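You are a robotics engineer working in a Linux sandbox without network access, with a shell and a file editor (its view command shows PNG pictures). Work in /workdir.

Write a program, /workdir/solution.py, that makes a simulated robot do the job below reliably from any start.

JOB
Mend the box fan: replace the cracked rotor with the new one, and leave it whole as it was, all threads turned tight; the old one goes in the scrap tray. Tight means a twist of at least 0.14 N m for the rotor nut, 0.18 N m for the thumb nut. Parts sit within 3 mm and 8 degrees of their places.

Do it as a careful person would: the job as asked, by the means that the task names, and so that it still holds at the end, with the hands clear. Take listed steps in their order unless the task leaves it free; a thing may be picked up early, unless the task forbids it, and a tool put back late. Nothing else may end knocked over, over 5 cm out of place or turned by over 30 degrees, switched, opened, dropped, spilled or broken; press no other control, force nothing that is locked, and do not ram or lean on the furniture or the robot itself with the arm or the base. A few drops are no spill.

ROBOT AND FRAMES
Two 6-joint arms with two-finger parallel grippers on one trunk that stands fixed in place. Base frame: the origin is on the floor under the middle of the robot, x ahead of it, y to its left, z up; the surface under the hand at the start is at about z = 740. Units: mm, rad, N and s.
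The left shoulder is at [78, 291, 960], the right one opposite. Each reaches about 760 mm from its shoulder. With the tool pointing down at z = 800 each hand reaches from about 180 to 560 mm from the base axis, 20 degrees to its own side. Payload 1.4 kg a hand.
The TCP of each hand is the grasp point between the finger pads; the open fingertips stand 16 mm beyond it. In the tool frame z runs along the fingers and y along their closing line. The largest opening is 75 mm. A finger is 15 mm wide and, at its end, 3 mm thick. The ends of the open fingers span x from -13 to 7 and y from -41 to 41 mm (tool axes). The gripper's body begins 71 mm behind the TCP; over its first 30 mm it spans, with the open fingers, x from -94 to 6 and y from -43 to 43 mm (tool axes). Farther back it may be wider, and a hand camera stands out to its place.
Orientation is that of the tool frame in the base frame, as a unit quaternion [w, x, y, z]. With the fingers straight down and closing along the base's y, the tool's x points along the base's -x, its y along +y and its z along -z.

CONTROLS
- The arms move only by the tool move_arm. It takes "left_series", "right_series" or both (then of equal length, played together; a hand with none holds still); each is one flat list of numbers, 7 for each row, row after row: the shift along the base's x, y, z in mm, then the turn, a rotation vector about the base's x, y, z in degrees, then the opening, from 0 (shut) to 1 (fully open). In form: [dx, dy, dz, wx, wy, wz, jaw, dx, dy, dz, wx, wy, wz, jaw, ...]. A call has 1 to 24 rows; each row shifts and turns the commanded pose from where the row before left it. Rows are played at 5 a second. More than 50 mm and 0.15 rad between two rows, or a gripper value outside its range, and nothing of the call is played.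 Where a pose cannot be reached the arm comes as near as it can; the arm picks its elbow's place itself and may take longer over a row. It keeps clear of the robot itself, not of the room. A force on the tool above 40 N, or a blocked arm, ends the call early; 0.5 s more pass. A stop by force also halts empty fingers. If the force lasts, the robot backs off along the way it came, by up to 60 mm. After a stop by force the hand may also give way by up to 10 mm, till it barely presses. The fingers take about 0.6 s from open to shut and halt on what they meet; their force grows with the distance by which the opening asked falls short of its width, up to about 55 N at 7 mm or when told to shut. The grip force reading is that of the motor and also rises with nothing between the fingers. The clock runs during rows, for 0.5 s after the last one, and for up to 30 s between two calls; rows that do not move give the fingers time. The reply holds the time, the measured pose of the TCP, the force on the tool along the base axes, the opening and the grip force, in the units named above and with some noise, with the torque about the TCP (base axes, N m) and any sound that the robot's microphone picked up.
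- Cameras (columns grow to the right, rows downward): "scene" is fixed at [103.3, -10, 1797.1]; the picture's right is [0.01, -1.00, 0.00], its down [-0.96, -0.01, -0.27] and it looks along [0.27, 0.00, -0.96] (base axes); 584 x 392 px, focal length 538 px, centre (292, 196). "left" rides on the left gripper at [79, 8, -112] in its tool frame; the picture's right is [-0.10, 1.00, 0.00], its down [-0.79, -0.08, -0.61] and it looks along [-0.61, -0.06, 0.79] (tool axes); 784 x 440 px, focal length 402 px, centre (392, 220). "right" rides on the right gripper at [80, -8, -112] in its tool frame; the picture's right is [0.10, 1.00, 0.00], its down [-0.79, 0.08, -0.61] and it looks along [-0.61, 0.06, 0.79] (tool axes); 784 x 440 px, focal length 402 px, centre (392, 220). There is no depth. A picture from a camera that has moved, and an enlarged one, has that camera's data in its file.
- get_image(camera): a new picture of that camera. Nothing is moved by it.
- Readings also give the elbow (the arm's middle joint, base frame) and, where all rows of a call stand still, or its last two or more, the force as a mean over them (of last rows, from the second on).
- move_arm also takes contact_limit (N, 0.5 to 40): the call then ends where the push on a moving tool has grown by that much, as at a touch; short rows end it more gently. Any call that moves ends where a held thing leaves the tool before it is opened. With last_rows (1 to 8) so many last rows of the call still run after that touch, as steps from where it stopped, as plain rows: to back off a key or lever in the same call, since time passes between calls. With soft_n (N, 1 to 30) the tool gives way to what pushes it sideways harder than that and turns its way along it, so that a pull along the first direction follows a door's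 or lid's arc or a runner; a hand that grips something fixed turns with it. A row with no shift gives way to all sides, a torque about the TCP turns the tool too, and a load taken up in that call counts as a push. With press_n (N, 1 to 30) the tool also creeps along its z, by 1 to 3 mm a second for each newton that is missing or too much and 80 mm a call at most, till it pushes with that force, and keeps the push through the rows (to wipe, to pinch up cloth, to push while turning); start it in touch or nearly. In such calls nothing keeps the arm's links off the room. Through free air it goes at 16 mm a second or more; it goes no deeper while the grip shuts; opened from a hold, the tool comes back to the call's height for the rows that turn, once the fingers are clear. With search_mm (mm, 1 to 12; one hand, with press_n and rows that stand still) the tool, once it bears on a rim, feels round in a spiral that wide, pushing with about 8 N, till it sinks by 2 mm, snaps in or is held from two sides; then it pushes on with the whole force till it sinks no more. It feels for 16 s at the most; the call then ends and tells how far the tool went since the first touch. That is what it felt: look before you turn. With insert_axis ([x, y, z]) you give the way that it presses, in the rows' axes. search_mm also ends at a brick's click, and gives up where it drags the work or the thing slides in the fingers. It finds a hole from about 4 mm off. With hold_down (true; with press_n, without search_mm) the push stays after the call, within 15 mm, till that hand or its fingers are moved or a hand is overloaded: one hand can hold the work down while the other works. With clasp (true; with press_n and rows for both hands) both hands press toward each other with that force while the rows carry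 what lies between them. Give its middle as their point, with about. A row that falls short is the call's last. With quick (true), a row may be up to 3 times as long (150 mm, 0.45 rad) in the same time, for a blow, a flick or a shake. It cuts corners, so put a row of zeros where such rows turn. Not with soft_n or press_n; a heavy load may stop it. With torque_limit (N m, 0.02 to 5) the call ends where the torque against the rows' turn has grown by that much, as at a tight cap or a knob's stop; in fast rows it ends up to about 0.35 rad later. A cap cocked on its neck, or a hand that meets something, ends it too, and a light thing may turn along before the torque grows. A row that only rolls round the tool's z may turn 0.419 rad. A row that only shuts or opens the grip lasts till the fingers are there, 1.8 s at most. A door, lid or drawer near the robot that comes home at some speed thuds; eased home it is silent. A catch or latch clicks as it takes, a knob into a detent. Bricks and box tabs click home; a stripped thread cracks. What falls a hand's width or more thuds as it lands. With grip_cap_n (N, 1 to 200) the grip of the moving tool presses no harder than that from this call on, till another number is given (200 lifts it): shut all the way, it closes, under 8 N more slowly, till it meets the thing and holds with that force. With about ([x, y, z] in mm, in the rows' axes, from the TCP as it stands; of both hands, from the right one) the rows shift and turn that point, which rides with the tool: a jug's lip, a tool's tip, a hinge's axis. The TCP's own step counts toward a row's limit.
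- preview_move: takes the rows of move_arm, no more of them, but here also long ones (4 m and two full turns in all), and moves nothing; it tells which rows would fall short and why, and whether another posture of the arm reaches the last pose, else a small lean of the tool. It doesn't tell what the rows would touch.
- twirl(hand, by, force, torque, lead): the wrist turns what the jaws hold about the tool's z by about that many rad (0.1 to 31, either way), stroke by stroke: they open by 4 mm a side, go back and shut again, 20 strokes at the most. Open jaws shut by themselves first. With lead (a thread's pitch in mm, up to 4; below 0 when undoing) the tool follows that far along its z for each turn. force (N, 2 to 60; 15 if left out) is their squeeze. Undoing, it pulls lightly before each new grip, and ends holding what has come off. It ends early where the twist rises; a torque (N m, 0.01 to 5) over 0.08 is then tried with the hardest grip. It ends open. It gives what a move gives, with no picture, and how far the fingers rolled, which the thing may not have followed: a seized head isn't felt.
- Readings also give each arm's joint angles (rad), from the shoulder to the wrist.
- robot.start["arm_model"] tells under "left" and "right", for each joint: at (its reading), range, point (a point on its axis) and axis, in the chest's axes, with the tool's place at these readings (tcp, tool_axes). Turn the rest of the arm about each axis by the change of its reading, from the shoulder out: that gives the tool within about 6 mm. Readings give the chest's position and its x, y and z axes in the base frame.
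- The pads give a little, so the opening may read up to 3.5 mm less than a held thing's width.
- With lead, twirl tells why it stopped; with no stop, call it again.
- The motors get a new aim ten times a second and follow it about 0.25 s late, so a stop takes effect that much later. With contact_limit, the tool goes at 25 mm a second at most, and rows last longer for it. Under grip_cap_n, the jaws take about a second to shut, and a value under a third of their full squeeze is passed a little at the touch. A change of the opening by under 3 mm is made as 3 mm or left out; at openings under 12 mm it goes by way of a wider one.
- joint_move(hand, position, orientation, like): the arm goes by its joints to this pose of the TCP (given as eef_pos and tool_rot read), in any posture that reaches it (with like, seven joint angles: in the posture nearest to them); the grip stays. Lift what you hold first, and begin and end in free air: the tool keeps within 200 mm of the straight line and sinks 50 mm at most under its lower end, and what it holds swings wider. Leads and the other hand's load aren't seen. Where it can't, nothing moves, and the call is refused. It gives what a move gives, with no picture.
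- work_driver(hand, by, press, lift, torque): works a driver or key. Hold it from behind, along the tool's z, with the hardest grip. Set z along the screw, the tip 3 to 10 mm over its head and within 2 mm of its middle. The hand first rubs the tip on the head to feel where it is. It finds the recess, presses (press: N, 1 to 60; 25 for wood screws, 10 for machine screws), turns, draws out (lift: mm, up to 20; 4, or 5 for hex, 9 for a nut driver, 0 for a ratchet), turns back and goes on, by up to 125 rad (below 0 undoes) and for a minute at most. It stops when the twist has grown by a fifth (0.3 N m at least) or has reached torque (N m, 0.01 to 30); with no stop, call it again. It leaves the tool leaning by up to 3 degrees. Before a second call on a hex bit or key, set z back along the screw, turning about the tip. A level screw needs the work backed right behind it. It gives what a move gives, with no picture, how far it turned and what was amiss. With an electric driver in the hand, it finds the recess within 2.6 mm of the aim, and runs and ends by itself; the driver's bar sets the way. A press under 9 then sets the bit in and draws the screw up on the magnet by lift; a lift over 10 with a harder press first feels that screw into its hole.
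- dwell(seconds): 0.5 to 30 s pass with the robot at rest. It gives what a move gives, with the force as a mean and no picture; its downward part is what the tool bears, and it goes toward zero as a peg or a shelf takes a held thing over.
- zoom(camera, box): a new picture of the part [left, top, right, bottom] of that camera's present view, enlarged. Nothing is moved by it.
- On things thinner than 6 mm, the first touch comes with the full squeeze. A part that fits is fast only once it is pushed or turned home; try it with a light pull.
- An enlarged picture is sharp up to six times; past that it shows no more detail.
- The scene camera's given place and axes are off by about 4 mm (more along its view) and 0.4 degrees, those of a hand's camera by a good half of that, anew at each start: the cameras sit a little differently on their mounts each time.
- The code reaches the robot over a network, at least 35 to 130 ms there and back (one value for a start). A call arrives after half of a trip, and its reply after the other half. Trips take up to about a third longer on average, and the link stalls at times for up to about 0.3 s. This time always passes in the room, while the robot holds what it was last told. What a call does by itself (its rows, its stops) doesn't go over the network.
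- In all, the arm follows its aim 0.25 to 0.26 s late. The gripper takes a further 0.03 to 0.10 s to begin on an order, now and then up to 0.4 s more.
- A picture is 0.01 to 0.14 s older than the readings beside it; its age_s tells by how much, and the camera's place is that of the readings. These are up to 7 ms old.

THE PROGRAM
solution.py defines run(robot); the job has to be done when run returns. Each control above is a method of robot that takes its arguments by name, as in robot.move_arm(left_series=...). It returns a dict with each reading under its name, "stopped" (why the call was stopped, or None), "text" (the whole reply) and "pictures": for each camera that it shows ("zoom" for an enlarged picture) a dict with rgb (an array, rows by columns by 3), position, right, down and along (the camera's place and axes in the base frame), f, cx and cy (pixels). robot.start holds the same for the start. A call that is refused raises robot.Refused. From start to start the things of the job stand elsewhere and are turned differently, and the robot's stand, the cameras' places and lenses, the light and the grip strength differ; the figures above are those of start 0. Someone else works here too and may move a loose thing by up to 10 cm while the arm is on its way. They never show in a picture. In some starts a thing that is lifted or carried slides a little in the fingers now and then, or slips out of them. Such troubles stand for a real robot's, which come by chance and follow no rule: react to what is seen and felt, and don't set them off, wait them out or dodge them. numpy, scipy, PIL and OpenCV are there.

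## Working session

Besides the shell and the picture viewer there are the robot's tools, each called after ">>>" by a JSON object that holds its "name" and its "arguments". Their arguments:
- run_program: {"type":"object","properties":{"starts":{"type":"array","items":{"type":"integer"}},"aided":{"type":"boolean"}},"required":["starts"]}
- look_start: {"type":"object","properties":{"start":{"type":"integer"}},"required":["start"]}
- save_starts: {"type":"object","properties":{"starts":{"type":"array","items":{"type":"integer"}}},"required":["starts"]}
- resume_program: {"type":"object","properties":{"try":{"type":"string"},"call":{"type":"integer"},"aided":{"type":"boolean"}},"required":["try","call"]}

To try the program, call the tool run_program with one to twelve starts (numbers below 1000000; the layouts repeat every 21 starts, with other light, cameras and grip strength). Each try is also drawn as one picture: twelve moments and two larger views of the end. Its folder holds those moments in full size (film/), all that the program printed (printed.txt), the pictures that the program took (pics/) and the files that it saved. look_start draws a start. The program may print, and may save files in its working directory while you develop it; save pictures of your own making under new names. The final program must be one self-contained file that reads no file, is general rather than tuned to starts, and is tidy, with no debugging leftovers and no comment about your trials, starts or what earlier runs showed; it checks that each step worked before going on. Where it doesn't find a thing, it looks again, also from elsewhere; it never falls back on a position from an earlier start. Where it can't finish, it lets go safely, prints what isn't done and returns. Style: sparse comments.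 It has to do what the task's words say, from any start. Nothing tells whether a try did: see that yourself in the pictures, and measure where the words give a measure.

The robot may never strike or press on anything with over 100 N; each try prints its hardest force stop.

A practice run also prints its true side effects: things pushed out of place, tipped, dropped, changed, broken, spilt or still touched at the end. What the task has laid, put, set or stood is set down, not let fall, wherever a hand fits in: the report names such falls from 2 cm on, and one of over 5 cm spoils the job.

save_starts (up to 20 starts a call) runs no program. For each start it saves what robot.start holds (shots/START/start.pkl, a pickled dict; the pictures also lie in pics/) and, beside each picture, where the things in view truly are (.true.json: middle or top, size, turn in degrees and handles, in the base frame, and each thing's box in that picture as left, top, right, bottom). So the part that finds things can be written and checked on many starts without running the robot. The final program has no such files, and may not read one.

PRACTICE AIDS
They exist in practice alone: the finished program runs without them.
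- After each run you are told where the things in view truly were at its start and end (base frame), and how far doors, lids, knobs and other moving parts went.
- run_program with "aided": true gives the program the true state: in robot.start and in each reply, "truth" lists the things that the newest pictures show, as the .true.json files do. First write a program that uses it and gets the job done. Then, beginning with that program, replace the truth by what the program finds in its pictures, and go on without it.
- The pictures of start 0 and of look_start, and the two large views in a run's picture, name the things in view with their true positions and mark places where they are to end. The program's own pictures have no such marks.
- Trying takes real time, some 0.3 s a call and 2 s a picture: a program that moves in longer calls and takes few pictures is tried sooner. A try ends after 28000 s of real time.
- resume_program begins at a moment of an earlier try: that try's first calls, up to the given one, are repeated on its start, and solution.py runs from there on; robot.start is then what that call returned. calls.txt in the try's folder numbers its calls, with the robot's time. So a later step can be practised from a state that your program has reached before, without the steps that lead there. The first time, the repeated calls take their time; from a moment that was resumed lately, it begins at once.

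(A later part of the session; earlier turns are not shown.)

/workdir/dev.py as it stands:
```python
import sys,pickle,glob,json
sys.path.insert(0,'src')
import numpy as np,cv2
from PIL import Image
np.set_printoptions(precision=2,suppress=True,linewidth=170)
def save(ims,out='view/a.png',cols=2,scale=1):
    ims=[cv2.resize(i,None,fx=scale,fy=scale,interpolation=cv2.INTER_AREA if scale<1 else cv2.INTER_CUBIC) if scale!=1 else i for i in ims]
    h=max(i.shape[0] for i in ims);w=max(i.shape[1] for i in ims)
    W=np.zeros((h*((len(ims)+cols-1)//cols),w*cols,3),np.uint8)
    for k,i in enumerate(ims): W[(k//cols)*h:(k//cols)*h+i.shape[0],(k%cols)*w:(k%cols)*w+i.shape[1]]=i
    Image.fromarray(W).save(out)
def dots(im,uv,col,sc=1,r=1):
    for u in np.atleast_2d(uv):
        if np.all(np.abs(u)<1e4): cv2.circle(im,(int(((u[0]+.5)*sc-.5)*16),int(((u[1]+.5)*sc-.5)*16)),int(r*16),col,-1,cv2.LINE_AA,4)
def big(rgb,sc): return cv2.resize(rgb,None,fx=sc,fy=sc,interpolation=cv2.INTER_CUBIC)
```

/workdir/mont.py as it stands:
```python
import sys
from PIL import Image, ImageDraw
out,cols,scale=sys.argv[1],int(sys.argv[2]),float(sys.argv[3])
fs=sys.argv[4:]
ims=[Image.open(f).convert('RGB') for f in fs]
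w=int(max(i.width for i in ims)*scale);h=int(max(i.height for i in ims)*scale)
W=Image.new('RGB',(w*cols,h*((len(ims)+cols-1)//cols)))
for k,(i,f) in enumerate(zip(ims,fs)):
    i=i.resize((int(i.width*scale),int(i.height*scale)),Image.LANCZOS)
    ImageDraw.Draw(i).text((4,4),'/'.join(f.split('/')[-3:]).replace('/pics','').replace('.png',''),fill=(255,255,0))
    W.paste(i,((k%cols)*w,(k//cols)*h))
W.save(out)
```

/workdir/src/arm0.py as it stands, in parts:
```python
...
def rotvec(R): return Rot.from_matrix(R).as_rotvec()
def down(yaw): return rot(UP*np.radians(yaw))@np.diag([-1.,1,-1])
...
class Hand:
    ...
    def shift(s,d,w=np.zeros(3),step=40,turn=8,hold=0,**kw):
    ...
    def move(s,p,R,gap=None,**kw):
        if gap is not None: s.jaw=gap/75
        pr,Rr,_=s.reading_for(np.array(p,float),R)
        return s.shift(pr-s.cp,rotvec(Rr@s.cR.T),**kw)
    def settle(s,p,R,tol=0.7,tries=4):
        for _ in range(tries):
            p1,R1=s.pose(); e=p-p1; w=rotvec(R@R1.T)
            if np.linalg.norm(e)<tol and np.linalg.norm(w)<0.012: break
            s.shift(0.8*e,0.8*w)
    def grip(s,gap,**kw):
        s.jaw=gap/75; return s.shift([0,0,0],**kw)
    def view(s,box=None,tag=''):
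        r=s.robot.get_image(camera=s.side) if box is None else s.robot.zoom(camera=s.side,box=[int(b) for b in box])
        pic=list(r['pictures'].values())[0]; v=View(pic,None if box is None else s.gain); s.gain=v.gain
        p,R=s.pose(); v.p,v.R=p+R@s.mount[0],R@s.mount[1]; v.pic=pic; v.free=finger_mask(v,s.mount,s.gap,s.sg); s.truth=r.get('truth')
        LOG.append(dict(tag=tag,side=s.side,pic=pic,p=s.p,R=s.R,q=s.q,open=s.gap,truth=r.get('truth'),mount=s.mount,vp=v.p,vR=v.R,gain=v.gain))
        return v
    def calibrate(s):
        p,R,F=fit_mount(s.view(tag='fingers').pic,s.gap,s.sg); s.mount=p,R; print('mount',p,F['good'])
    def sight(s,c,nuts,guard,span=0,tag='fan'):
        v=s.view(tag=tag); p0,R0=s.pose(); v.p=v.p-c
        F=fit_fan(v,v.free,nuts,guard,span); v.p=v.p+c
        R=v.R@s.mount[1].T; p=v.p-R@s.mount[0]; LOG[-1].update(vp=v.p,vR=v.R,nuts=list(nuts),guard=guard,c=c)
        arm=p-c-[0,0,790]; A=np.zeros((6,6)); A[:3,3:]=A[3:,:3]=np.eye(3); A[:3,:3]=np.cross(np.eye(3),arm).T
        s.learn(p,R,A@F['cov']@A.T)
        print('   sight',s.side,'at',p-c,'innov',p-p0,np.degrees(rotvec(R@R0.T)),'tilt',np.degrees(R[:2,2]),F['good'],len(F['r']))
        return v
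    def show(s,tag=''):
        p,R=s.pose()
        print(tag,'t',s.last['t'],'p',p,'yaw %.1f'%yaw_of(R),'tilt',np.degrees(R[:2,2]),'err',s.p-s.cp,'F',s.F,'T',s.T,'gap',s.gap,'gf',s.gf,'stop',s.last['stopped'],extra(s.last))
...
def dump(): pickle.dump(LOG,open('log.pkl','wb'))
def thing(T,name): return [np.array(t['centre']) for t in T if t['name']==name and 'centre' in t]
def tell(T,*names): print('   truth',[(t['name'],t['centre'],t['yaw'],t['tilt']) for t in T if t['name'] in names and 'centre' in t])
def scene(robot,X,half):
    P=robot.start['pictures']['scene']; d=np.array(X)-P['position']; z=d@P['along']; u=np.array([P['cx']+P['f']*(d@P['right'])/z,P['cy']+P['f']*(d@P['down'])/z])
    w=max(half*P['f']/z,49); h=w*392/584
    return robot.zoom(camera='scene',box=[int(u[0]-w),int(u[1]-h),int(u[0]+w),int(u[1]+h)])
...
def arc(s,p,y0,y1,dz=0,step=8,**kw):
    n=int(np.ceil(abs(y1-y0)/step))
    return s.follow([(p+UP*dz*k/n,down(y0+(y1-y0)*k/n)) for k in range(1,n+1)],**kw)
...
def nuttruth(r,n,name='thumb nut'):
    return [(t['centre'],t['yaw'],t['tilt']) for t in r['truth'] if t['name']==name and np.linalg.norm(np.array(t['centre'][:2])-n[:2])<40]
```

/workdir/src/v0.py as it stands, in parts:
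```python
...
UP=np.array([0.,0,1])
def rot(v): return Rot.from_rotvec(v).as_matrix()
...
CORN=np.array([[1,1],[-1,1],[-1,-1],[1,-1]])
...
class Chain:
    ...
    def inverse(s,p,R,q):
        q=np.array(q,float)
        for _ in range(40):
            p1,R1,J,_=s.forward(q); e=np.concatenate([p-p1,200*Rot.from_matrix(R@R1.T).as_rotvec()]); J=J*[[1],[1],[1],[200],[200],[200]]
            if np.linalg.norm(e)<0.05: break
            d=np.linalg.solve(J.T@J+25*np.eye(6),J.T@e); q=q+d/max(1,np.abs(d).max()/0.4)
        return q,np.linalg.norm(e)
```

>>> {"name": "run_program", "arguments": {"starts": [8], "aided": true}}

```text
start 8: the program ran to its end; ended at 190 s after 118 calls; force stops 0; side effects: none; picture: runs/007_start8/film.png
truly, at the start (base frame, mm): new rotor middle [370.0, 128.0, 751.0], turned -102.0 degrees; wire guard middle [358.0, -90.0, 807.0], turned -90.0 degrees; rotor nut middle [358.0, -90.0, 792.0], turned -90.0 degrees; thumb nut middle [301.0, -33.0, 813.0], turned -90.0 degrees; thumb nut middle [415.0, -33.0, 813.0], turned -90.0 degrees; thumb nut middle [301.0, -147.0, 813.0], turned -90.0 degrees; thumb nut middle [415.0, -147.0, 813.0], turned -90.0 degrees; cracked rotor middle [358.0, -90.0, 773.0], turned -90.0 degrees; scrap tray top [418.0, -390.0, 744.0], turned -90.0 degrees; box fan case middle [358.0, -90.0, 781.0], turned -90.0 degrees; scrap tray middle [418.0, -390.0, 757.0], turned -90.0 degrees; box fan leaflet middle [629.0, 19.0, 873.0], turned -86.0 degrees
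truly, at the end (base frame, mm): new rotor middle [370.0, 128.0, 751.0], turned -102.0 degrees; wire guard middle [357.0, -90.0, 807.0], turned -90.0 degrees; rotor nut middle [357.0, -90.0, 792.0], turned -90.0 degrees; thumb nut middle [301.0, -33.0, 813.0], turned -90.0 degrees; thumb nut middle [415.0, -34.0, 813.0], turned -90.0 degrees; thumb nut middle [300.0, -148.0, 819.0], turned -98.0 degrees; thumb nut middle [414.0, -148.0, 813.0], turned -90.0 degrees; cracked rotor middle [357.0, -91.0, 773.0], turned -90.0 degrees; scrap tray top [418.0, -390.0, 744.0], turned -90.0 degrees; box fan case middle [357.0, -90.0, 781.0], turned -90.0 degrees; scrap tray middle [418.0, -390.0, 757.0], turned -90.0 degrees; box fan leaflet middle [629.0, 19.0, 873.0], turned -86.0 degrees
 turn about the tool's z of: [0.873, -3.316]"]
turn t 147.8 p [ 300.26 -145.9   833.04] yaw 124.4 tilt [0.3  0.01] err [-0.71  1.11  2.68] F [ 5.   2.2 -3.8] T [-0.13  0.19 -0.05] gap 24.1 gf 22.8 stop None ["right joints allow a turn about the tool's z of: [3.665, -0.524]"]
10 [([300.0, -148.0, 818.0], 83.0, 0)]
grip t 154.3 p [ 300.76 -147.    829.58] yaw -55.2 tilt [-0.17  0.02] err [-1.16  0.82  2.92] F [0.1 0.  1.2] T [-0.05  0.03  0.04] gap 24.1 gf 20.2 stop None ["right joints allow a turn about the tool's z of: [0.698, -3.665]"]
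  20 t 155.9 p [ 301.05 -146.16  832.22] yaw -36.1 tilt [0.34 0.12] err [0.02 0.85 2.2 ] F [ 1.6  0.9 -2.2] T [-0.09  0.15 -0.06] gap 24.1 gf 20.0 stop None ["right joints allow a turn about the tool's z of: [0.873, -3.316]"]
turn t 160.5 p [ 300.66 -145.7   833.07] yaw 124.6 tilt [-0.09 -0.03] err [-0.31  1.31  2.68] F [ 1.2  0.1 -2.5] T [ 0.03  0.05 -0.07] gap 24.1 gf 23.7 stop None ["right joints allow a turn about the tool's z of: [3.665, -0.524]"]
11 [([301.0, -147.0, 819.0], -98.0, 0)]
grip t 166.6 p [ 300.94 -146.99  831.03] yaw -55.4 tilt [ 0.13 -0.15] err [-0.39  0.4   3.99] F [-0.3 -0.1  0.6] T [ 0.02 -0.03  0.02] gap 24.1 gf 22.9 stop None ["right joints allow a turn about the tool's z of: [0.524, -3.665]"]
  20 t 168.2 p [ 300.22 -146.05  834.91] yaw -35.6 tilt [0.2  0.05] err [-0.78  0.95  3.9 ] F [-1.3 -1.3 -0.2] T [ 0.03 -0.02 -0.02] gap 24.1 gf 23.0 stop None ["right joints allow a turn about the tool's z of: [0.873, -3.316]"]
turn t 172.8 p [ 300.26 -146.2   834.86] yaw 124.7 tilt [-0.1  -0.04] err [-0.71  0.81  3.47] F [2.7 2.5 0.4] T [-0.06  0.   -0.04] gap 24.1 gf 23.3 stop None ["right joints allow a turn about the tool's z of: [3.665, -0.524]"]
12 [([300.0, -147.0, 819.0], 82.0, 0)]
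grip t 179.1 p [ 300.93 -146.89  831.63] yaw -55.1 tilt [-0.12 -0.14] err [-0.69  0.43  3.79] F [ 0.5 -0.5  0. ] T [ 0.02  0.03 -0.03] gap 24.1 gf 23.0 stop None ["right joints allow a turn about the tool's z of: [0.698, -3.665]"]
  20 t 180.7 p [ 300.61 -146.25  834.59] yaw -35.4 tilt [ 0.02 -0.13] err [-0.38  0.75  3.6 ] F [-2.4 -2.  -0.4] T [ 0.02 -0.02 -0.04] gap 24.1 gf 22.8 stop None ["right joints allow a turn about the tool's z of: [0.873, -3.316]"]
turn t 185.4 p [ 299.44 -145.52  834.24] yaw 124.6 tilt [ 0.1  -0.15] err [-1.51  1.51  2.87] F [-1.2 -1.3 -1.1] T [ 0.05 -0.05 -0.02] gap 24.1 gf 23.0 stop None ["right joints allow a turn about the tool's z of: [3.665, -0.524]"]
13 [([300.0, -148.0, 819.0], -98.0, 0)]
```

```bash
cd /workdir; cut -c1-175 runs/007_start8/printed.txt | sed 's/ stop None.*//' | head -42; python3 mont.py view/a.png 4 0.6 $(ls runs/007_start8/pics/*zoom.png | sed -n '1p;3p;5p;7p;9p;11p;13p;14p')
```

```text
mount [  82.98   -7.14 -115.2 ] 154
   sight right at [-72.13   2.95 932.38] innov [-2.83  1.05  1.08] [ 1.54  1.04 -2.38] tilt [-1.23  1.69] 249 255
   sight right at [-58.25 -58.41 859.99] innov [ 0.14 -0.97 -0.07] [-0.3  -0.17 -0.02] tilt [-0.08 -0.16] 137 143
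   sight right at [-56.29 -58.26 860.24] innov [ 0.88 -0.63  0.8 ] [ 0.39 -0.19  0.13] tilt [-0.1   0.36] 142 144
   sight right at [-57.84 -58.95 825.54] innov [ 0.46 -0.81  0.18] [ 0.31  0.01 -0.11] tilt [0.07 0.52] 109 111
 t 18.3 p [ 300.55 -146.78  824.87] yaw -55.2 tilt [-0.12 -0.14] err [-1.51 -0.59  0.12] F [ 2.6  1.2 -2.3] T [-0.03  0.02  0.05] gap 44.9 gf 0.1
grip t 20.2 p [ 300.95 -146.69  824.67] yaw -55.2 tilt [-0.02 -0.19] err [-1.11 -0.49 -0.08] F [0.7 0.2 0.1] T [-0.02  0.03  0.03] gap 24.1 gf 22.0
  20 t 21.8 p [ 301.16 -147.26  824.95] yaw -35.7 tilt [0.17 0.31] err [ 0.12 -0.25 -0.08] F [ 2.5  2.1 -0.2] T [-0.24  0.21 -0.07] gap 24.1 gf 21.8
turn t 26.4 p [ 300.9  -146.47  825.63] yaw 124.6 tilt [-0.09  0.24] err [-0.1   0.52  0.21] F [1.4 2.1 1.9] T [ 0.18 -0.12 -0.06] gap 24.1 gf 22.0
0 [([301.0, -148.0, 813.0], 89.0, 0)]
grip t 31.8 p [ 301.56 -146.89  825.28] yaw -54.9 tilt [-0.01  0.07] err [-0.6  -0.74  0.44] F [-0.1  1.6  0.5] T [-0.09  0.07  0.02] gap 24.1 gf 21.9
  20 t 33.4 p [ 300.75 -146.75  825.34] yaw -35.6 tilt [-0.01  0.12] err [-0.28  0.25  0.32] F [-1.6 -0.1 -0.3] T [ 0.07 -0.05 -0.06] gap 24.1 gf 22.3
turn t 38.0 p [ 301.69 -147.08  826.  ] yaw 124.4 tilt [ 0.17 -0.03] err [ 0.7  -0.08  0.61] F [1.4 1.7 2.6] T [ 0.13 -0.16 -0.04] gap 24.1 gf 21.8
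1 [([301.0, -148.0, 814.0], -92.0, 0)]
grip t 43.6 p [ 300.95 -146.39  826.18] yaw -55.2 tilt [-0.17  0.02] err [-0.8  -0.17  0.01] F [-0.2 -0.6  0.3] T [ 0.01  0.01 -0.01] gap 24.1 gf 20.1
  20 t 45.2 p [ 300.42 -146.35  826.21] yaw -35.5 tilt [ 0.06 -0.02] err [-0.58  0.65  0.21] F [-2.1 -1.1  1. ] T [ 0.07  0.02 -0.06] gap 24.1 gf 20.2
turn t 49.8 p [ 301.8  -146.99  827.18] yaw 124.8 tilt [0.47 0.08] err [0.8  0.02 0.81] F [3.5 3.7 3.1] T [-0.1   0.22 -0.08] gap 24.1 gf 20.3
2 [([301.0, -148.0, 814.0], 88.0, 0)]
grip t 54.6 p [ 301.26 -147.19  826.39] yaw -55.1 tilt [0.09 0.02] err [ 0.25 -0.19  0.38] F [4.5 1.6 1.2] T [-0.13  0.19  0.  ] gap 24.1 gf 20.5
  20 t 56.2 p [ 300.97 -146.86  826.95] yaw -35.6 tilt [-0.19  0.3 ] err [-0.08  0.15  0.91] F [-2.7 -0.7  0. ] T [ 0.01 -0.08 -0.05] gap 24.1 gf 23.8
turn t 60.8 p [ 301.7  -147.08  827.57] yaw 124.7 tilt [ 0.37 -0.13] err [ 0.7  -0.08  1.21] F [ 4.   2.4 -1.1] T [ 0.17 -0.07 -0.06] gap 24.1 gf 23.4
3 [([301.0, -148.0, 815.0], -92.0, 0)]
grip t 66.4 p [ 300.75 -146.09  826.61] yaw -55.1 tilt [0.19 0.22] err [-0.44  1.08  0.68] F [-0.5  0.6 -0.3] T [-0.03  0.06  0.01] gap 24.1 gf 21.0
  20 t 68.0 p [ 301.16 -146.66  827.75] yaw -35.6 tilt [0.06 0.34] err [0.12 0.35 0.71] F [1.1 1.7 0.4] T [-0.14  0.19 -0.1 ] gap 24.1 gf 23.7
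turn t 72.6 p [ 301.18 -146.88  828.38] yaw 124.3 tilt [ 0.06 -0.23] err [0.2  0.12 1.  ] F [ 3.9  3.3 -3.7] T [-0.08  0.02 -0.1 ] gap 24.1 gf 23.6
4 [([300.0, -147.0, 815.0], 87.0, 0)]
grip t 78.2 p [ 300.74 -146.19  827.29] yaw -54.9 tilt [0.24 0.07] err [-0.99 -0.05  0.73] F [1.3 0.4 0.8] T [-0.04  0.06  0.01] gap 24.1 gf 23.3
  20 t 79.8 p [ 300.33 -146.45  827.82] yaw -35.7 tilt [0.2  0.05] err [-0.68  0.55  0.81] F [-1.9 -1.2 -2.2] T [-0.08  0.2  -0.04] gap 24.1 gf 22.8
turn t 84.4 p [ 300.68 -146.67  828.4 ] yaw 124.3 tilt [-0.09 -0.03] err [-0.3   0.32  1.  ] F [ 1.8  1.8 -1.1] T [-0.02 -0.09 -0.06] gap 24.1 gf 22.6
5 [([301.0, -148.0, 816.0], -94.0, 0)]
grip t 90.9 p [ 300.64 -146.69  827.75] yaw -55.2 tilt [ 0.08 -0.24] err [-1.62 -0.38  0.93] F [-4.2 -2.9  0.7] T [ 0.11 -0.16  0.01] gap 24.1 gf 23.2
  20 t 92.6 p [ 300.63 -146.95  828.91] yaw -35.8 tilt [ 0.06 -0.02] err [-0.38  0.05  0.91] F [-5.  -1.9 -1.9] T [ 0.02 -0.02 -0.08] gap 24.1 gf 22.5
turn t 97.2 p [ 300.78 -146.27  829.31] yaw 124.4 tilt [-0.14  0.12] err [-0.2   0.72  0.9 ] F [ 2.2  3.2 -1.3] T [ 0.01 -0.08 -0.1 ] gap 24.1 gf 23.2
6 [([300.0, -148.0, 816.0], 86.0, 0)]
grip t 104.5 p [ 301.25 -146.59  828.01] yaw -54.8 tilt [0.1  0.27] err [-1.47  0.28  1.82] F [4.4 2.3 1.3] T [-0.1   0.22 -0.05] gap 24.1 gf 23.1
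  20 t 106.1 p [ 300.63 -146.55  829.4 ] yaw -35.8 tilt [ 0.16 -0.06] err [-0.38  0.45  1.41] F [-3.9 -0.9 -2.3] T [-0.05  0.07 -0.03] gap 24.1 gf 23.7
turn t 110.8 p [ 300.49 -146.38  829.89] yaw 124.7 tilt [-0.04  0.08] err [-0.5   0.62  1.5 ] F [ 3.   1.8 -4.4] T [-0.05 -0.03 -0.08] gap 24.1 gf 23.6
7 [([300.0, -148.0, 817.0], -94.0, 0)]
grip t 117.1 p [ 300.92 -147.28  829.44] yaw -54.8 tilt [ 0.4  -0.14] err [-1.09  0.68  2.67] F [2.7 0.2 0.8] T [-0.08  0.16  0.03] gap 24.1 gf 23.3
  20 t 118.7 p [ 300.76 -146.86  830.83] yaw -35.8 tilt [0.34 0.13] err [-0.28  0.15  1.8 ] F [-2.3 -0.6 -2.6] T [-0.18  0.2  -0.01] gap 24.1 gf 23.4
turn t 123.3 p [ 300.48 -146.07  831.19] yaw 124.6 tilt [0.01 0.43] err [-0.5   0.92  1.79] F [ 3.3  2.1 -4. ] T [-0.13  0.06 -0.06] gap 24.1 gf 23.5
8 [([300.0, -148.0, 817.0], 85.0, 0)]
```

View /workdir/view/a.png

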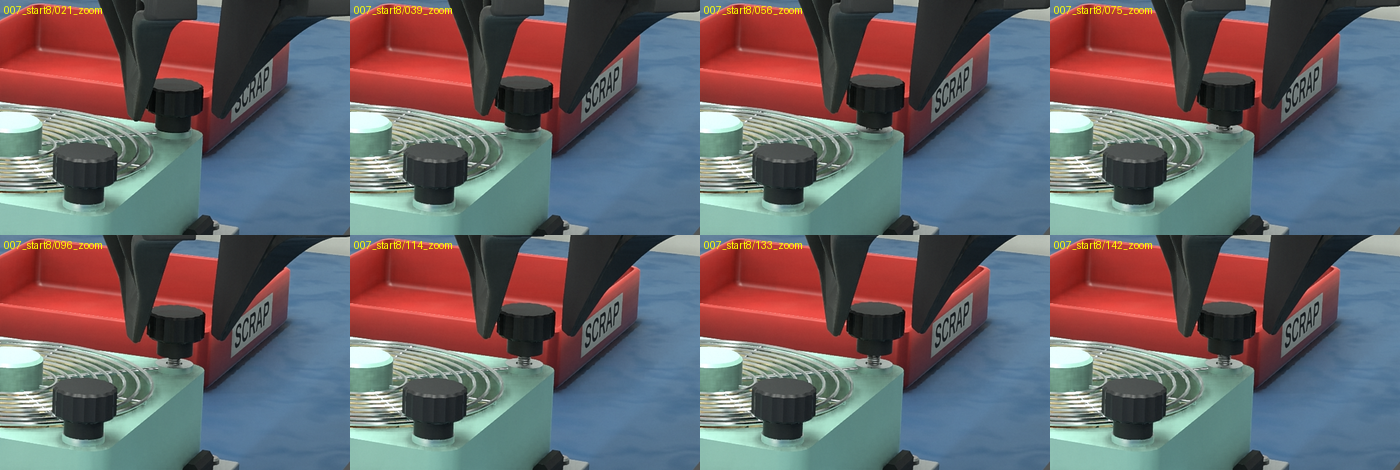

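```bash
cd /workdir
cat src/v0.py src/arm0.py > solution.py; cat >> solution.py <<'EOF'
def sync(A,k=0.6):
    A.cp=A.cp+k*(A.p-A.cp); A.cR=rot(k*rotvec(A.R@A.cR.T))@A.cR
def run(robot):
  try:
    L=Hand(robot,'left'); A=Hand(robot,'right')
    c=thing(robot.start['truth'],'box fan case')[0]*[1,1,0]
    L.move([250,450,980],down(0)); A.move([300,-300,980],down(0))
    A.calibrate()
    A.move(c+[-70,0,930],down(0)); A.sight(c,range(4),True,70)
    left=[0,1,2,3]
    for j,k in enumerate([2,3,1,0]):
        n=c+np.append(57*CORN[k],0); mid=np.degrees(np.arctan2(n[1]+300,n[0]-60)); y0,y1=mid-100,mid+100; R=down(y0)
        A.move(n+[0,0,870],down(mid),45); A.sight(c,left,True,20)
        A.arc(n+[0,0,870],mid,y0); A.sight(c,left,True)
        p=n+[0,0,825]
        A.move(p,R,step=10); A.sight(c,left,True); A.settle(p,R); A.show(); left.remove(k)
        for i in range(12):
            A.grip(0,grip_cap_n=25); sync(A)
            A.arc(p,y0,y1,0.55,[8,12,16,22][j],quick=j>0)
            if i in (0,5,10,11): A.show('turn'); print(i,nuttruth(A.last,n))
            p[2]+=0.55
            if i==11: break
            A.grip(36); sync(A)
            A.arc(p,y1,y0,0,22,quick=True); sync(A); A.settle(p,R,1.0,2)
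        for dz in (3,6,12):
            A.move(p+UP*dz,down(y1)); A.show('lift')
        A.move(n+[0,0,870],down(y1)); A.arc(n+[0,0,870],y1,0); A.sight(c,left,True,tag='held'); A.view([294,100,490,210],tag='heldzoom')
        s=c+[-120+50*j,-150,0]
        A.move(s+[0,0,870],down(0)); A.move(s+[0,0,775],down(0)); A.show('above')
        A.shift([0,0,-20],step=3,contact_limit=4); A.show('down'); A.grip(40); A.shift([0,0,100]); A.view(tag='parked'); tell(A.truth,'thumb nut')
    A.move(c+[-70,0,930],down(0)); A.sight(c,[],True,20); scene(robot,c+[0,0,800],100)
    A.move(c+[0,0,860],down(0),50); A.sight(c,[],True); p=c+[0,0,821.5]
    A.move(p,down(0),step=10); A.sight(c,[],True); A.settle(p,down(0)); A.show(); A.grip(0); A.show('guard'); sync(A)
    for dz in (5,10,20,60):
        A.move(p+UP*dz,down(0),step=5 if dz<30 else 20); A.show('lift'); tell(A.last['truth'],'wire guard')
    A.view(tag='guardheld'); scene(robot,c+[0,0,830],120)
    s=c+[-150,-290,0]
    A.move(s+[0,0,880],down(0)); A.move(s+[0,0,775],down(0)); A.shift([0,0,-25],step=3,contact_limit=4); A.show('down'); A.grip(50); A.shift([0,0,100]); A.view(tag='parked'); tell(A.truth,'wire guard')
    A.move(c+[-70,0,930],down(0)); A.sight(c,[],False,20); scene(robot,c+[0,0,800],100)
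    A.move(c+[-20,0,860],down(0)); A.sight(c,[],False)
  finally: dump()
EOF
```

```text
(no output)
```

>>> {"name": "run_program", "arguments": {"starts": [10], "aided": true}}

```text
start 10: the program ran to its end; ended at 582 s after 366 calls; force stops 1, the hardest at 60 N; side effects: bf case tipped; bf case was pushed out of place; picture: runs/008_start10/film.png
truly, at the start (base frame, mm): new rotor middle [425.0, 189.0, 751.0], turned 64.0 degrees; wire guard middle [358.0, 10.0, 807.0], turned -90.0 degrees; rotor nut middle [358.0, 10.0, 792.0], turned -90.0 degrees; thumb nut middle [301.0, 67.0, 813.0], turned -90.0 degrees; thumb nut middle [415.0, 67.0, 813.0], turned -90.0 degrees; thumb nut middle [301.0, -47.0, 813.0], turned -90.0 degrees; thumb nut middle [415.0, -47.0, 813.0], turned -90.0 degrees; cracked rotor middle [358.0, 10.0, 773.0], turned -90.0 degrees; scrap tray top [418.0, -290.0, 744.0], turned -90.0 degrees; box fan case middle [358.0, 10.0, 781.0], turned -90.0 degrees; scrap tray middle [418.0, -290.0, 757.0], turned -90.0 degrees; box fan leaflet middle [674.0, -60.0, 873.0], turned -97.0 degrees
truly, at the end (base frame, mm): new rotor middle [425.0, 189.0, 751.0], turned 64.0 degrees; wire guard middle [448.0, -171.0, 763.0], turned 102.0 degrees; rotor nut middle [448.0, -169.0, 778.0], turned 102.0 degrees; thumb nut middle [352.0, -142.0, 752.0], turned -31.0 degrees; thumb nut middle [516.0, -216.0, 766.0], turned 150.0 degrees; thumb nut middle [241.0, -140.0, 750.0], turned -7.0 degrees; thumb nut middle [290.0, -139.0, 750.0], turned 1.0 degrees; cracked rotor middle [448.0, -165.0, 796.0], turned 104.0 degrees; scrap tray top [418.0, -291.0, 744.0], turned -90.0 degrees; box fan case middle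 [448.0, -167.0, 788.0], turned 102.0 degrees; scrap tray middle [418.0, -291.0, 757.0], turned -90.0 degrees; box fan leaflet middle [674.0, -60.0, 873.0], turned -97.0 degrees
 10.28 821.02] yaw 0.2 tilt [0.15 0.16] err [-4.41  2.81 -2.97] F [-5.1 -3.2  0.2] T [ 0.05 -0.03 -0.03] gap 50.1 gf 0.0 stop None ["right joints allow a turn about the tool's z of: [1.222, -2.967]", 'stops so far: 1, the hardest at 60 N']
guard t 566.4 p [358.17  10.48 821.23] yaw 0.2 tilt [0.15 0.17] err [-4.11  3.01 -2.77] F [2. 2. 1.] T [ 0.02 -0.01  0.  ] gap 0.0 gf 31.8 stop None ["right joints allow a turn about the tool's z of: [1.222, -2.967]", 'stops so far: 1, the hardest at 60 N']
lift t 567.2 p [357.07  11.33 826.14] yaw 0.2 tilt [-0.2  -0.07] err [-0.96  1.33 -0.37] F [-0.6 -1.4 -0.6] T [ 0.03 -0.04  0.  ] gap 0.0 gf 31.7 stop None ["right joints allow a turn about the tool's z of: [1.222, -2.967]", 'stops so far: 1, the hardest at 60 N']
   truth [('wire guard', [445.0, -174.0, 763.0], 113.0, 168)]
lift t 568.2 p [357.4   11.27 829.7 ] yaw 0.2 tilt [-0.32 -0.19] err [-0.6   1.29 -1.79] F [ 0.2  0.5 -2.5] T [ 0.04 -0.03  0.01] gap 0.0 gf 32.6 stop None ["right joints allow a turn about the tool's z of: [1.222, -2.967]", 'stops so far: 1, the hardest at 60 N']
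   truth [('wire guard', [445.0, -174.0, 763.0], 111.0, 169)]
lift t 569.4 p [357.14  11.49 841.  ] yaw 0.2 tilt [-0.32 -0.07] err [-0.86  1.51 -0.48] F [-3.3 -2.9 -0.3] T [-0.01 -0.02  0.  ] gap 0.0 gf 32.9 stop None ["right joints allow a turn about the tool's z of: [1.222, -2.967]", 'stops so far: 1, the hardest at 60 N']
   truth [('wire guard', [445.0, -174.0, 762.0], 111.0, 169)]
lift t 570.6 p [357.34  10.74 879.56] yaw 0.2 tilt [-0.34 -0.21] err [-0.66  0.76 -1.93] F [-2.9 -4.1 -2.1] T [ 0.06 -0.07 -0.02] gap 0.0 gf 32.2 stop None ["right joints allow a turn about the tool's z of: [1.222, -2.967]", 'stops so far: 1, the hardest at 60 N']
   truth [('wire guard', [446.0, -174.0, 763.0], 109.0, 168)]
down t 575.9 p [ 213.99 -268.63  880.29] yaw -0.3 tilt [-0.33 -0.38] err [  5.41  11.65 131.92] F [-0.4  0.5  1.6] T [-0.02  0.01  0.01] gap 0.0 gf 32.3 stop None ["right hand out of reach, approached as far as the arm can: row 6 (row 6: the arm would meet the robot's body; short by 3.0 mm and 0.0 rad)", "right joints allow a turn about the tool's z of: [2.094, 0.0]", 'stops so far: 1, the hardest at 60 N']
   truth [('wire guard', [448.0, -172.0, 763.0], 103.0, 167)]
   sight right at [ -90.53  -87.86 1029.26] innov [ 0.2  -1.21 -1.27] [0.89 0.34 0.32] tilt [-0.42  0.83] 64 64
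   sight right at [-36.23 -90.71 964.58] innov [ 2.53 -2.08  0.44] [0.56 0.37 0.07] tilt [-0.51  0.78] 35 35
```

```bash
cd /workdir; grep -v sight runs/008_start10/printed.txt | sed 's/ \["right joints.*//; s/stop None//; s/tilt.*err/err/' | cut -c1-150 | grep -v '^turn' | head -48
```

```text
mount [  79.32   -7.37 -112.72] 153
 t 17.0 p [301.56 -45.76 824.35] yaw -53.8 err [-0.66  0.04  0.31] F [-3.9 -3.4  0.9] T [ 0.04 -0.02  0.05] gap 45.0 gf 0.0 
0 [([302.0, -48.0, 813.0], 109.0, 0)]
5 [([302.0, -48.0, 816.0], 23.0, 0)]
10 [([301.0, -48.0, 819.0], -61.0, 0)]
11 [([301.0, -48.0, 819.0], 138.0, 1)]
lift t 157.5 p [302.04 -48.19 834.05] yaw 146.0 err [ 1.04 -1.19 -0.57] F [-0.6 -0.6 -3.1] T [ 0.02 -0.03 -0.01] gap 24.4 gf 20.8 
lift t 158.3 p [301.95 -47.46 837.23] yaw 146.0 err [ 0.96 -0.47 -0.37] F [ 0.2 -0.3 -1.4] T [-0.01 -0.03 -0.02] gap 24.4 gf 20.8 
lift t 159.1 p [302.08 -48.02 842.63] yaw 146.0 err [ 1.09 -1.02 -0.98] F [ 0.  -0.9 -2.9] T [ 0.02 -0.04 -0.02] gap 24.4 gf 21.1 
above t 167.1 p [ 238.8  -139.88  776.03] yaw -0.2 err [0.8  0.1  1.02] F [-1.   0.2  2.2] T [-0.06  0.02 -0.04] gap 24.4 gf 20.9 
down t 169.0 p [ 238.47 -140.58  761.86] yaw -0.1 err [0. 0. 0.] F [0.6 1.2 0.8] T [-0.05  0.02  0.  ] gap 24.4 gf 21.1 stop stopped in row 7 (right h
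   truth [('thumb nut', [300.0, 66.0, 813.0], -89.0, 0), ('thumb nut', [414.0, 68.0, 813.0], -89.0, 0), ('thumb nut', [241.0, -140.0, 750.0], -7.0, 0)
 t 181.7 p [416.22 -46.96 825.78] yaw -64.5 err [ 0.39 -0.45  0.06] F [1.  1.8 0.3] T [ 0.02 -0.04 -0.05] gap 45.4 gf 0.0 
0 [([416.0, -47.0, 813.0], 110.0, 0)]
5 [([416.0, -47.0, 816.0], 22.0, 0)]
10 [([416.0, -48.0, 819.0], -64.0, 1)]
11 [([416.0, -48.0, 819.0], 136.0, 0)]
lift t 297.4 p [413.94 -46.84 833.34] yaw 135.3 err [-1.09  0.15 -1.32] F [ 0.   0.5 -2.1] T [ 0.01 -0.01  0.  ] gap 24.4 gf 21.1 
lift t 298.2 p [414.59 -46.79 836.94] yaw 135.3 err [-0.45  0.19 -0.72] F [-2.7 -2.  -1.9] T [ 0.   -0.03  0.  ] gap 24.4 gf 20.6 
lift t 299.0 p [415.16 -46.52 842.61] yaw 135.4 err [ 0.13  0.46 -1.04] F [-0.1 -0.4 -1.7] T [ 0.   -0.01 -0.02] gap 24.4 gf 21.0 
above t 306.8 p [ 288.05 -137.54  773.68] yaw -0.2 err [ 0.07  2.48 -1.3 ] F [-0.4 -0.5  1.5] T [-0.01  0.03  0.01] gap 24.4 gf 20.7 
down t 308.6 p [ 287.69 -138.28  763.85] yaw -0.0 err [0. 0. 0.] F [ 0.3 -0.6  1.3] T [-0.02 -0.01  0.  ] gap 24.4 gf 20.8 stop stopped in row 6 (righ
   truth [('thumb nut', [302.0, 66.0, 813.0], -90.0, 0), ('thumb nut', [416.0, 66.0, 813.0], -90.0, 0), ('thumb nut', [241.0, -140.0, 750.0], -7.0, 0)
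 t 321.9 p [301.62  67.56 825.09] yaw -43.3 err [ 1.25 -1.97  0.39] F [4.  3.8 0.3] T [-0.05  0.02 -0.05] gap 45.4 gf 0.1 
0 [([301.0, 66.0, 813.0], 110.0, 0)]
5 [([301.0, 66.0, 816.0], 27.0, 0)]
10 [([301.0, 66.0, 819.0], -56.0, 0)]
11 [([301.0, 67.0, 819.0], 146.0, 1)]
lift t 424.8 p [300.19  66.97 833.05] yaw 156.3 err [-0.8  -0.01 -1.57] F [ 0.1 -0.4  0. ] T [ 0.03 -0.02 -0.02] gap 24.1 gf 21.0 
lift t 425.6 p [300.61  67.01 835.73] yaw 156.5 err [-0.38  0.03 -1.87] F [-0.2  0.5 -0.8] T [ 0.01 -0.03 -0.01] gap 24.1 gf 20.9 
lift t 426.4 p [300.26  67.   842.34] yaw 156.5 err [-0.74  0.01 -1.27] F [ 0.1 -1.  -2.2] T [ 0.04 -0.02 -0.02] gap 24.1 gf 20.3 
above t 435.2 p [ 338.08 -141.18  774.67] yaw -0.3 err [ 0.11 -1.19 -0.32] F [-0.3 -0.4  1.4] T [-0.02  0.02  0.02] gap 24.1 gf 20.8 
down t 436.2 p [ 338.04 -141.78  772.81] yaw -0.3 err [0. 0. 0.] F [ 1.2  0.3 -0.5] T [ 0.    0.   -0.04] gap 24.1 gf 20.8 stop stopped in row 2 (righ
   truth [('thumb nut', [340.0, -141.0, 750.0], -11.0, 0), ('thumb nut', [415.0, 67.0, 813.0], -90.0, 0), ('thumb nut', [241.0, -140.0, 750.0], -7.0, 
 t 449.5 p [414.28  67.14 823.61] yaw -53.9 err [-14.68 -35.52  -1.48] F [ 8.4  6.5 -0.1] T [ 0.    0.08 -0.04] gap 45.1 gf 0.2 
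0 [([415.0, 66.0, 813.0], -34.0, 0)]
5 [([416.0, 67.0, 813.0], 97.0, 0)]
10 [([416.0, 67.0, 814.0], -124.0, 0)]
11 [([416.0, 67.0, 814.0], -97.0, 0)]
lift t 543.5 p [414.57  66.49 830.36] yaw -21.1 err [ 1.7   0.77 -4.98] F [-0.2 -0.8  0.4] T [ 1.17 -1.39 -0.03] gap 23.5 gf 23.1 
lift t 544.3 p [414.82  66.87 831.79] yaw -22.4 err [ 3.27  2.76 -1.94] F [-3.9 -3.6  0.3] T [ 0.36 -0.32  0.06] gap 23.5 gf 22.5 
lift t 545.1 p [410.66  62.31 823.92] yaw -20.8 err [ -1.93  -3.02 -20.4 ] F [ -0.1   0.8 -16.7] T [ 1.43 -1.29 -0.02] gap 23.5 gf 23.2 
above t 551.6 p [ 474.6  -135.03  866.3 ] yaw -81.0 err [0. 0. 0.] F [ 1.8 -4.3 10.1] T [0.29 0.31 0.22] gap 24.1 gf 26.1 stop stopped in row 2 (right
down t 552.6 p [ 478.46 -137.41  867.6 ] yaw -81.4 err [0. 0. 0.] F [-0.8 -1.2  1.2] T [ 0.06 -0.1   0.05] gap 24.1 gf 26.7 stop stopped in row 2 (rig
   truth [('thumb nut', [348.0, -149.0, 752.0], 13.0, 53), ('thumb nut', [520.0, -195.0, 759.0], 168.0, 169), ('thumb nut', [241.0, -140.0, 750.0], -7
 t 563.4 p [357.88  10.28 821.02] yaw 0.2 err [-4.41  2.81 -2.97] F [-5.1 -3.2  0.2] T [ 0.05 -0.03 -0.03] gap 50.1 gf 0.0 
guard t 566.4 p [358.17  10.48 821.23] yaw 0.2 err [-4.11  3.01 -2.77] F [2. 2. 1.] T [ 0.02 -0.01  0.  ] gap 0.0 gf 31.8 
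lift t 567.2 p [357.07  11.33 826.14] yaw 0.2 err [-0.96  1.33 -0.37] F [-0.6 -1.4 -0.6] T [ 0.03 -0.04  0.  ] gap 0.0 gf 31.7 
```

```bash
cd /workdir
ls -l --time-style=full-iso runs/00[5-8]*/{solution.py,printed.txt} | awk '{print $7,$9}'; python3 - <<'EOF'
from dev import *
from v0 import *
st=pickle.load(open('shots/0/start.pkl','rb')); ch=Chain(st,'left'); print(ch.lim)
def down(yaw): return rot(UP*np.radians(yaw))@np.diag([-1.,1,-1])
for z in (755,775,800,825,850,870,900,950):
    o=[]
    for tilt in (0,3,6,10):
        q=ch.at.copy(); best=None
        for r in range(300,640,2):
            q,m=ch.inverse(np.array([60+r,300,z]),rot([0,-np.radians(tilt),0])@down(0),q)
            if m>0.5 or (q<ch.lim[:,0]).any() or (q>ch.lim[:,1]).any(): break
            best=(r,q.copy())
        o.append(best[0])
        if tilt==0: qq=best[1]
    print(z,'max TCP radius at yaw=radial',o,qq)
EOF
grep -n . runs/008_start10/calls.txt | awk '$2>=436 && $2<=450' | tr '\n' ';'
```

```text
06:11:03.512361265 runs/005_start0/printed.txt
06:11:03.181548280 runs/005_start0/solution.py
06:11:04.564584885 runs/005_start10/printed.txt
06:11:04.234437572 runs/005_start10/solution.py
06:11:02.327401918 runs/005_start5/printed.txt
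06:11:02.020715153 runs/005_start5/solution.py
06:11:04.692390411 runs/005_start8/printed.txt
06:11:04.375544006 runs/005_start8/solution.py
06:24:57.891548452 runs/006_start8/printed.txt
06:20:22.273158612 runs/006_start8/solution.py
06:30:48.115532724 runs/007_start8/printed.txt
06:26:53.418770840 runs/007_start8/solution.py
06:43:59.295497193 runs/008_start10/printed.txt
06:32:47.419164380 runs/008_start10/solution.py
[[-2.58  3.02]
 [-1.54  2.06]
 [ 0.03  3.05]
 [-1.54  1.54]
 [ 0.03  3.11]
 [-2.06  2.06]]
755 max TCP radius at yaw=radial [492, 504, 516, 534] [-0.    1.5   0.24  1.4   1.57 -0.  ]
775 max TCP radius at yaw=radial [490, 502, 514, 532] [-0.    1.46  0.24  1.44  1.57 -0.  ]
800 max TCP radius at yaw=radial [486, 498, 510, 528] [-0.    1.38  0.31  1.45  1.57 -0.  ]
825 max TCP radius at yaw=radial [482, 494, 506, 524] [-0.    1.37  0.24  1.53  1.57 -0.  ]
850 max TCP radius at yaw=radial [474, 488, 500, 516] [-0.    1.23  0.41  1.5   1.57 -0.  ]
870 max TCP radius at yaw=radial [468, 480, 494, 512] [-0.    1.19  0.42  1.53  1.57 -0.  ]
900 max TCP radius at yaw=radial [452, 468, 482, 500] [-0.    1.04  0.58  1.52  1.57 -0.  ]
950 max TCP radius at yaw=radial [416, 436, 454, 476] [-0.    0.82  0.8   1.53  1.57 -0.  ]
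244:244 436.2 s move_arm;245:245 437.2 s move_arm;246:246 438.4 s move_arm;247:247 438.5 s get_image;248:248 440.5 s move_arm;249:249 440.6 s get_image;250:250 444.2 s move_arm;251:251 444.3 s get_image;252:252 446.0 s move_arm;253:253 446.1 s get_image;254:254 446.9 s move_arm;255:255 447.8 s move_arm;256:256 448.6 s move_arm;257:257 449.5 s move_arm;
```

```bash
cd /workdir
cat > reach.py <<'EOF'
from dev import *
from v0 import *
st=pickle.load(open('shots/0/start.pkl','rb')); ch=Chain(st,'left')
def aim(yaw,pitch): return rot(UP*np.radians(yaw))@rot([0,-np.radians(pitch),0])@np.diag([-1.,1,-1])
def ok(q,m): return m<0.5 and q[2]>0.45 and q[3]<1.47 and abs(q[5])<1.98
for z in (825,860,800,765):
  print('z',z)
  for d in (380,440,480,500,520,536,550,575):
    o=[]
    for a in (0,10,15,20,25,30,35):
        good=[]
        for sg in (1,):
            q=ch.at.copy()
            for th in range(0,140,4):
                q,m=ch.inverse(np.array([60+d,300,z]),aim(th,a),q if q[2]>0.2 else ch.at)
                if ok(q,m): good.append(th)
        o.append(f'{a}:'+(f'{good[0]}..{good[-1]}' if good else '-').ljust(9))
    print(' ',d,*o)
EOF
python3 reach.py
```

```text
z 825
  380 0:0..116    10:0..112    15:0..112    20:0..108    25:0..104    30:0..104    35:0..100   
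  440 0:0..116    10:0..112    15:0..112    20:0..108    25:0..104    30:0..104    35:0..100   
  480 0:16..116   10:0..112    15:0..112    20:0..108    25:0..108    30:0..104    35:0..100   
  500 0:64..116   10:0..112    15:0..112    20:0..108    25:0..100    30:0..96     35:0..92    
  520 0:92..116   10:0..112    15:0..92     20:0..88     25:0..88     30:0..88     35:0..84    
  536 0:112..116  10:-         15:0..44     20:0..68     25:0..72     30:0..76     35:0..76    
  550 0:-         10:-         15:-         20:0..44     25:0..60     30:0..68     35:0..68    
  575 0:-         10:-         15:-         20:-         25:0..32     30:0..48     35:0..56    
z 860
  380 0:0..116    10:0..112    15:0..112    20:0..108    25:0..104    30:0..104    35:0..100   
  440 0:0..116    10:0..112    15:0..112    20:0..108    25:0..104    30:0..104    35:0..100   
  480 0:48..116   10:0..112    15:0..112    20:0..108    25:0..100    30:0..96     35:0..92    
  500 0:80..116   10:0..112    15:0..100    20:0..92     25:0..92     30:0..88     35:0..88    
  520 0:104..116  10:-         15:0..68     20:0..76     25:0..80     30:0..80     35:0..80    
  536 0:-         10:-         15:-         20:0..52     25:0..64     30:0..72     35:0..72    
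  550 0:-         10:-         15:-         20:0..24     25:0..52     30:0..60     35:0..64    
  575 0:-         10:-         15:-         20:-         25:0..12     30:0..40     35:0..52    
z 800
  380 0:0..116    10:0..112    15:0..112    20:0..108    25:0..104    30:0..104    35:0..100   
  440 0:0..116    10:0..112    15:0..112    20:0..108    25:0..104    30:0..104    35:0..100   
  480 0:0..116    10:0..112    15:0..112    20:0..108    25:0..108    30:0..104    35:0..100   
  500 0:56..116   10:0..112    15:0..112    20:0..108    25:0..104    30:0..100    35:0..96    
  520 0:84..116   10:0..112    15:0..104    20:0..96     25:0..92     30:0..88     35:0..88    
  536 0:104..116  10:-         15:0..60     20:0..72     25:0..76     30:0..80     35:0..80    
  550 0:-         10:-         15:-         20:0..52     25:0..64     30:0..68     35:0..72    
  575 0:-         10:-         15:-         20:-         25:0..36     30:0..52     35:0..60    
z 765
  380 0:0..116    10:0..112    15:0..112    20:0..108    25:0..104    30:0..104    35:0..100   
  440 0:0..116    10:0..112    15:0..112    20:0..108    25:0..104    30:0..104    35:0..100   
  480 0:0..116    10:0..112    15:0..112    20:0..108    25:0..108    30:0..104    35:0..100   
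  500 0:48..116   10:0..112    15:0..112    20:0..108    25:0..108    30:0..104    35:0..100   
  520 0:80..116   10:0..112    15:0..112    20:0..104    25:0..96     30:0..92     35:0..88    
  536 0:100..116  10:-         15:0..76     20:0..80     25:0..80     30:0..80     35:0..80    
  550 0:-         10:-         15:0..16     20:0..60     25:0..68     30:0..72     35:0..76    
  575 0:-         10:-         15:-         20:-         25:0..44     30:0..56     35:0..60    
```

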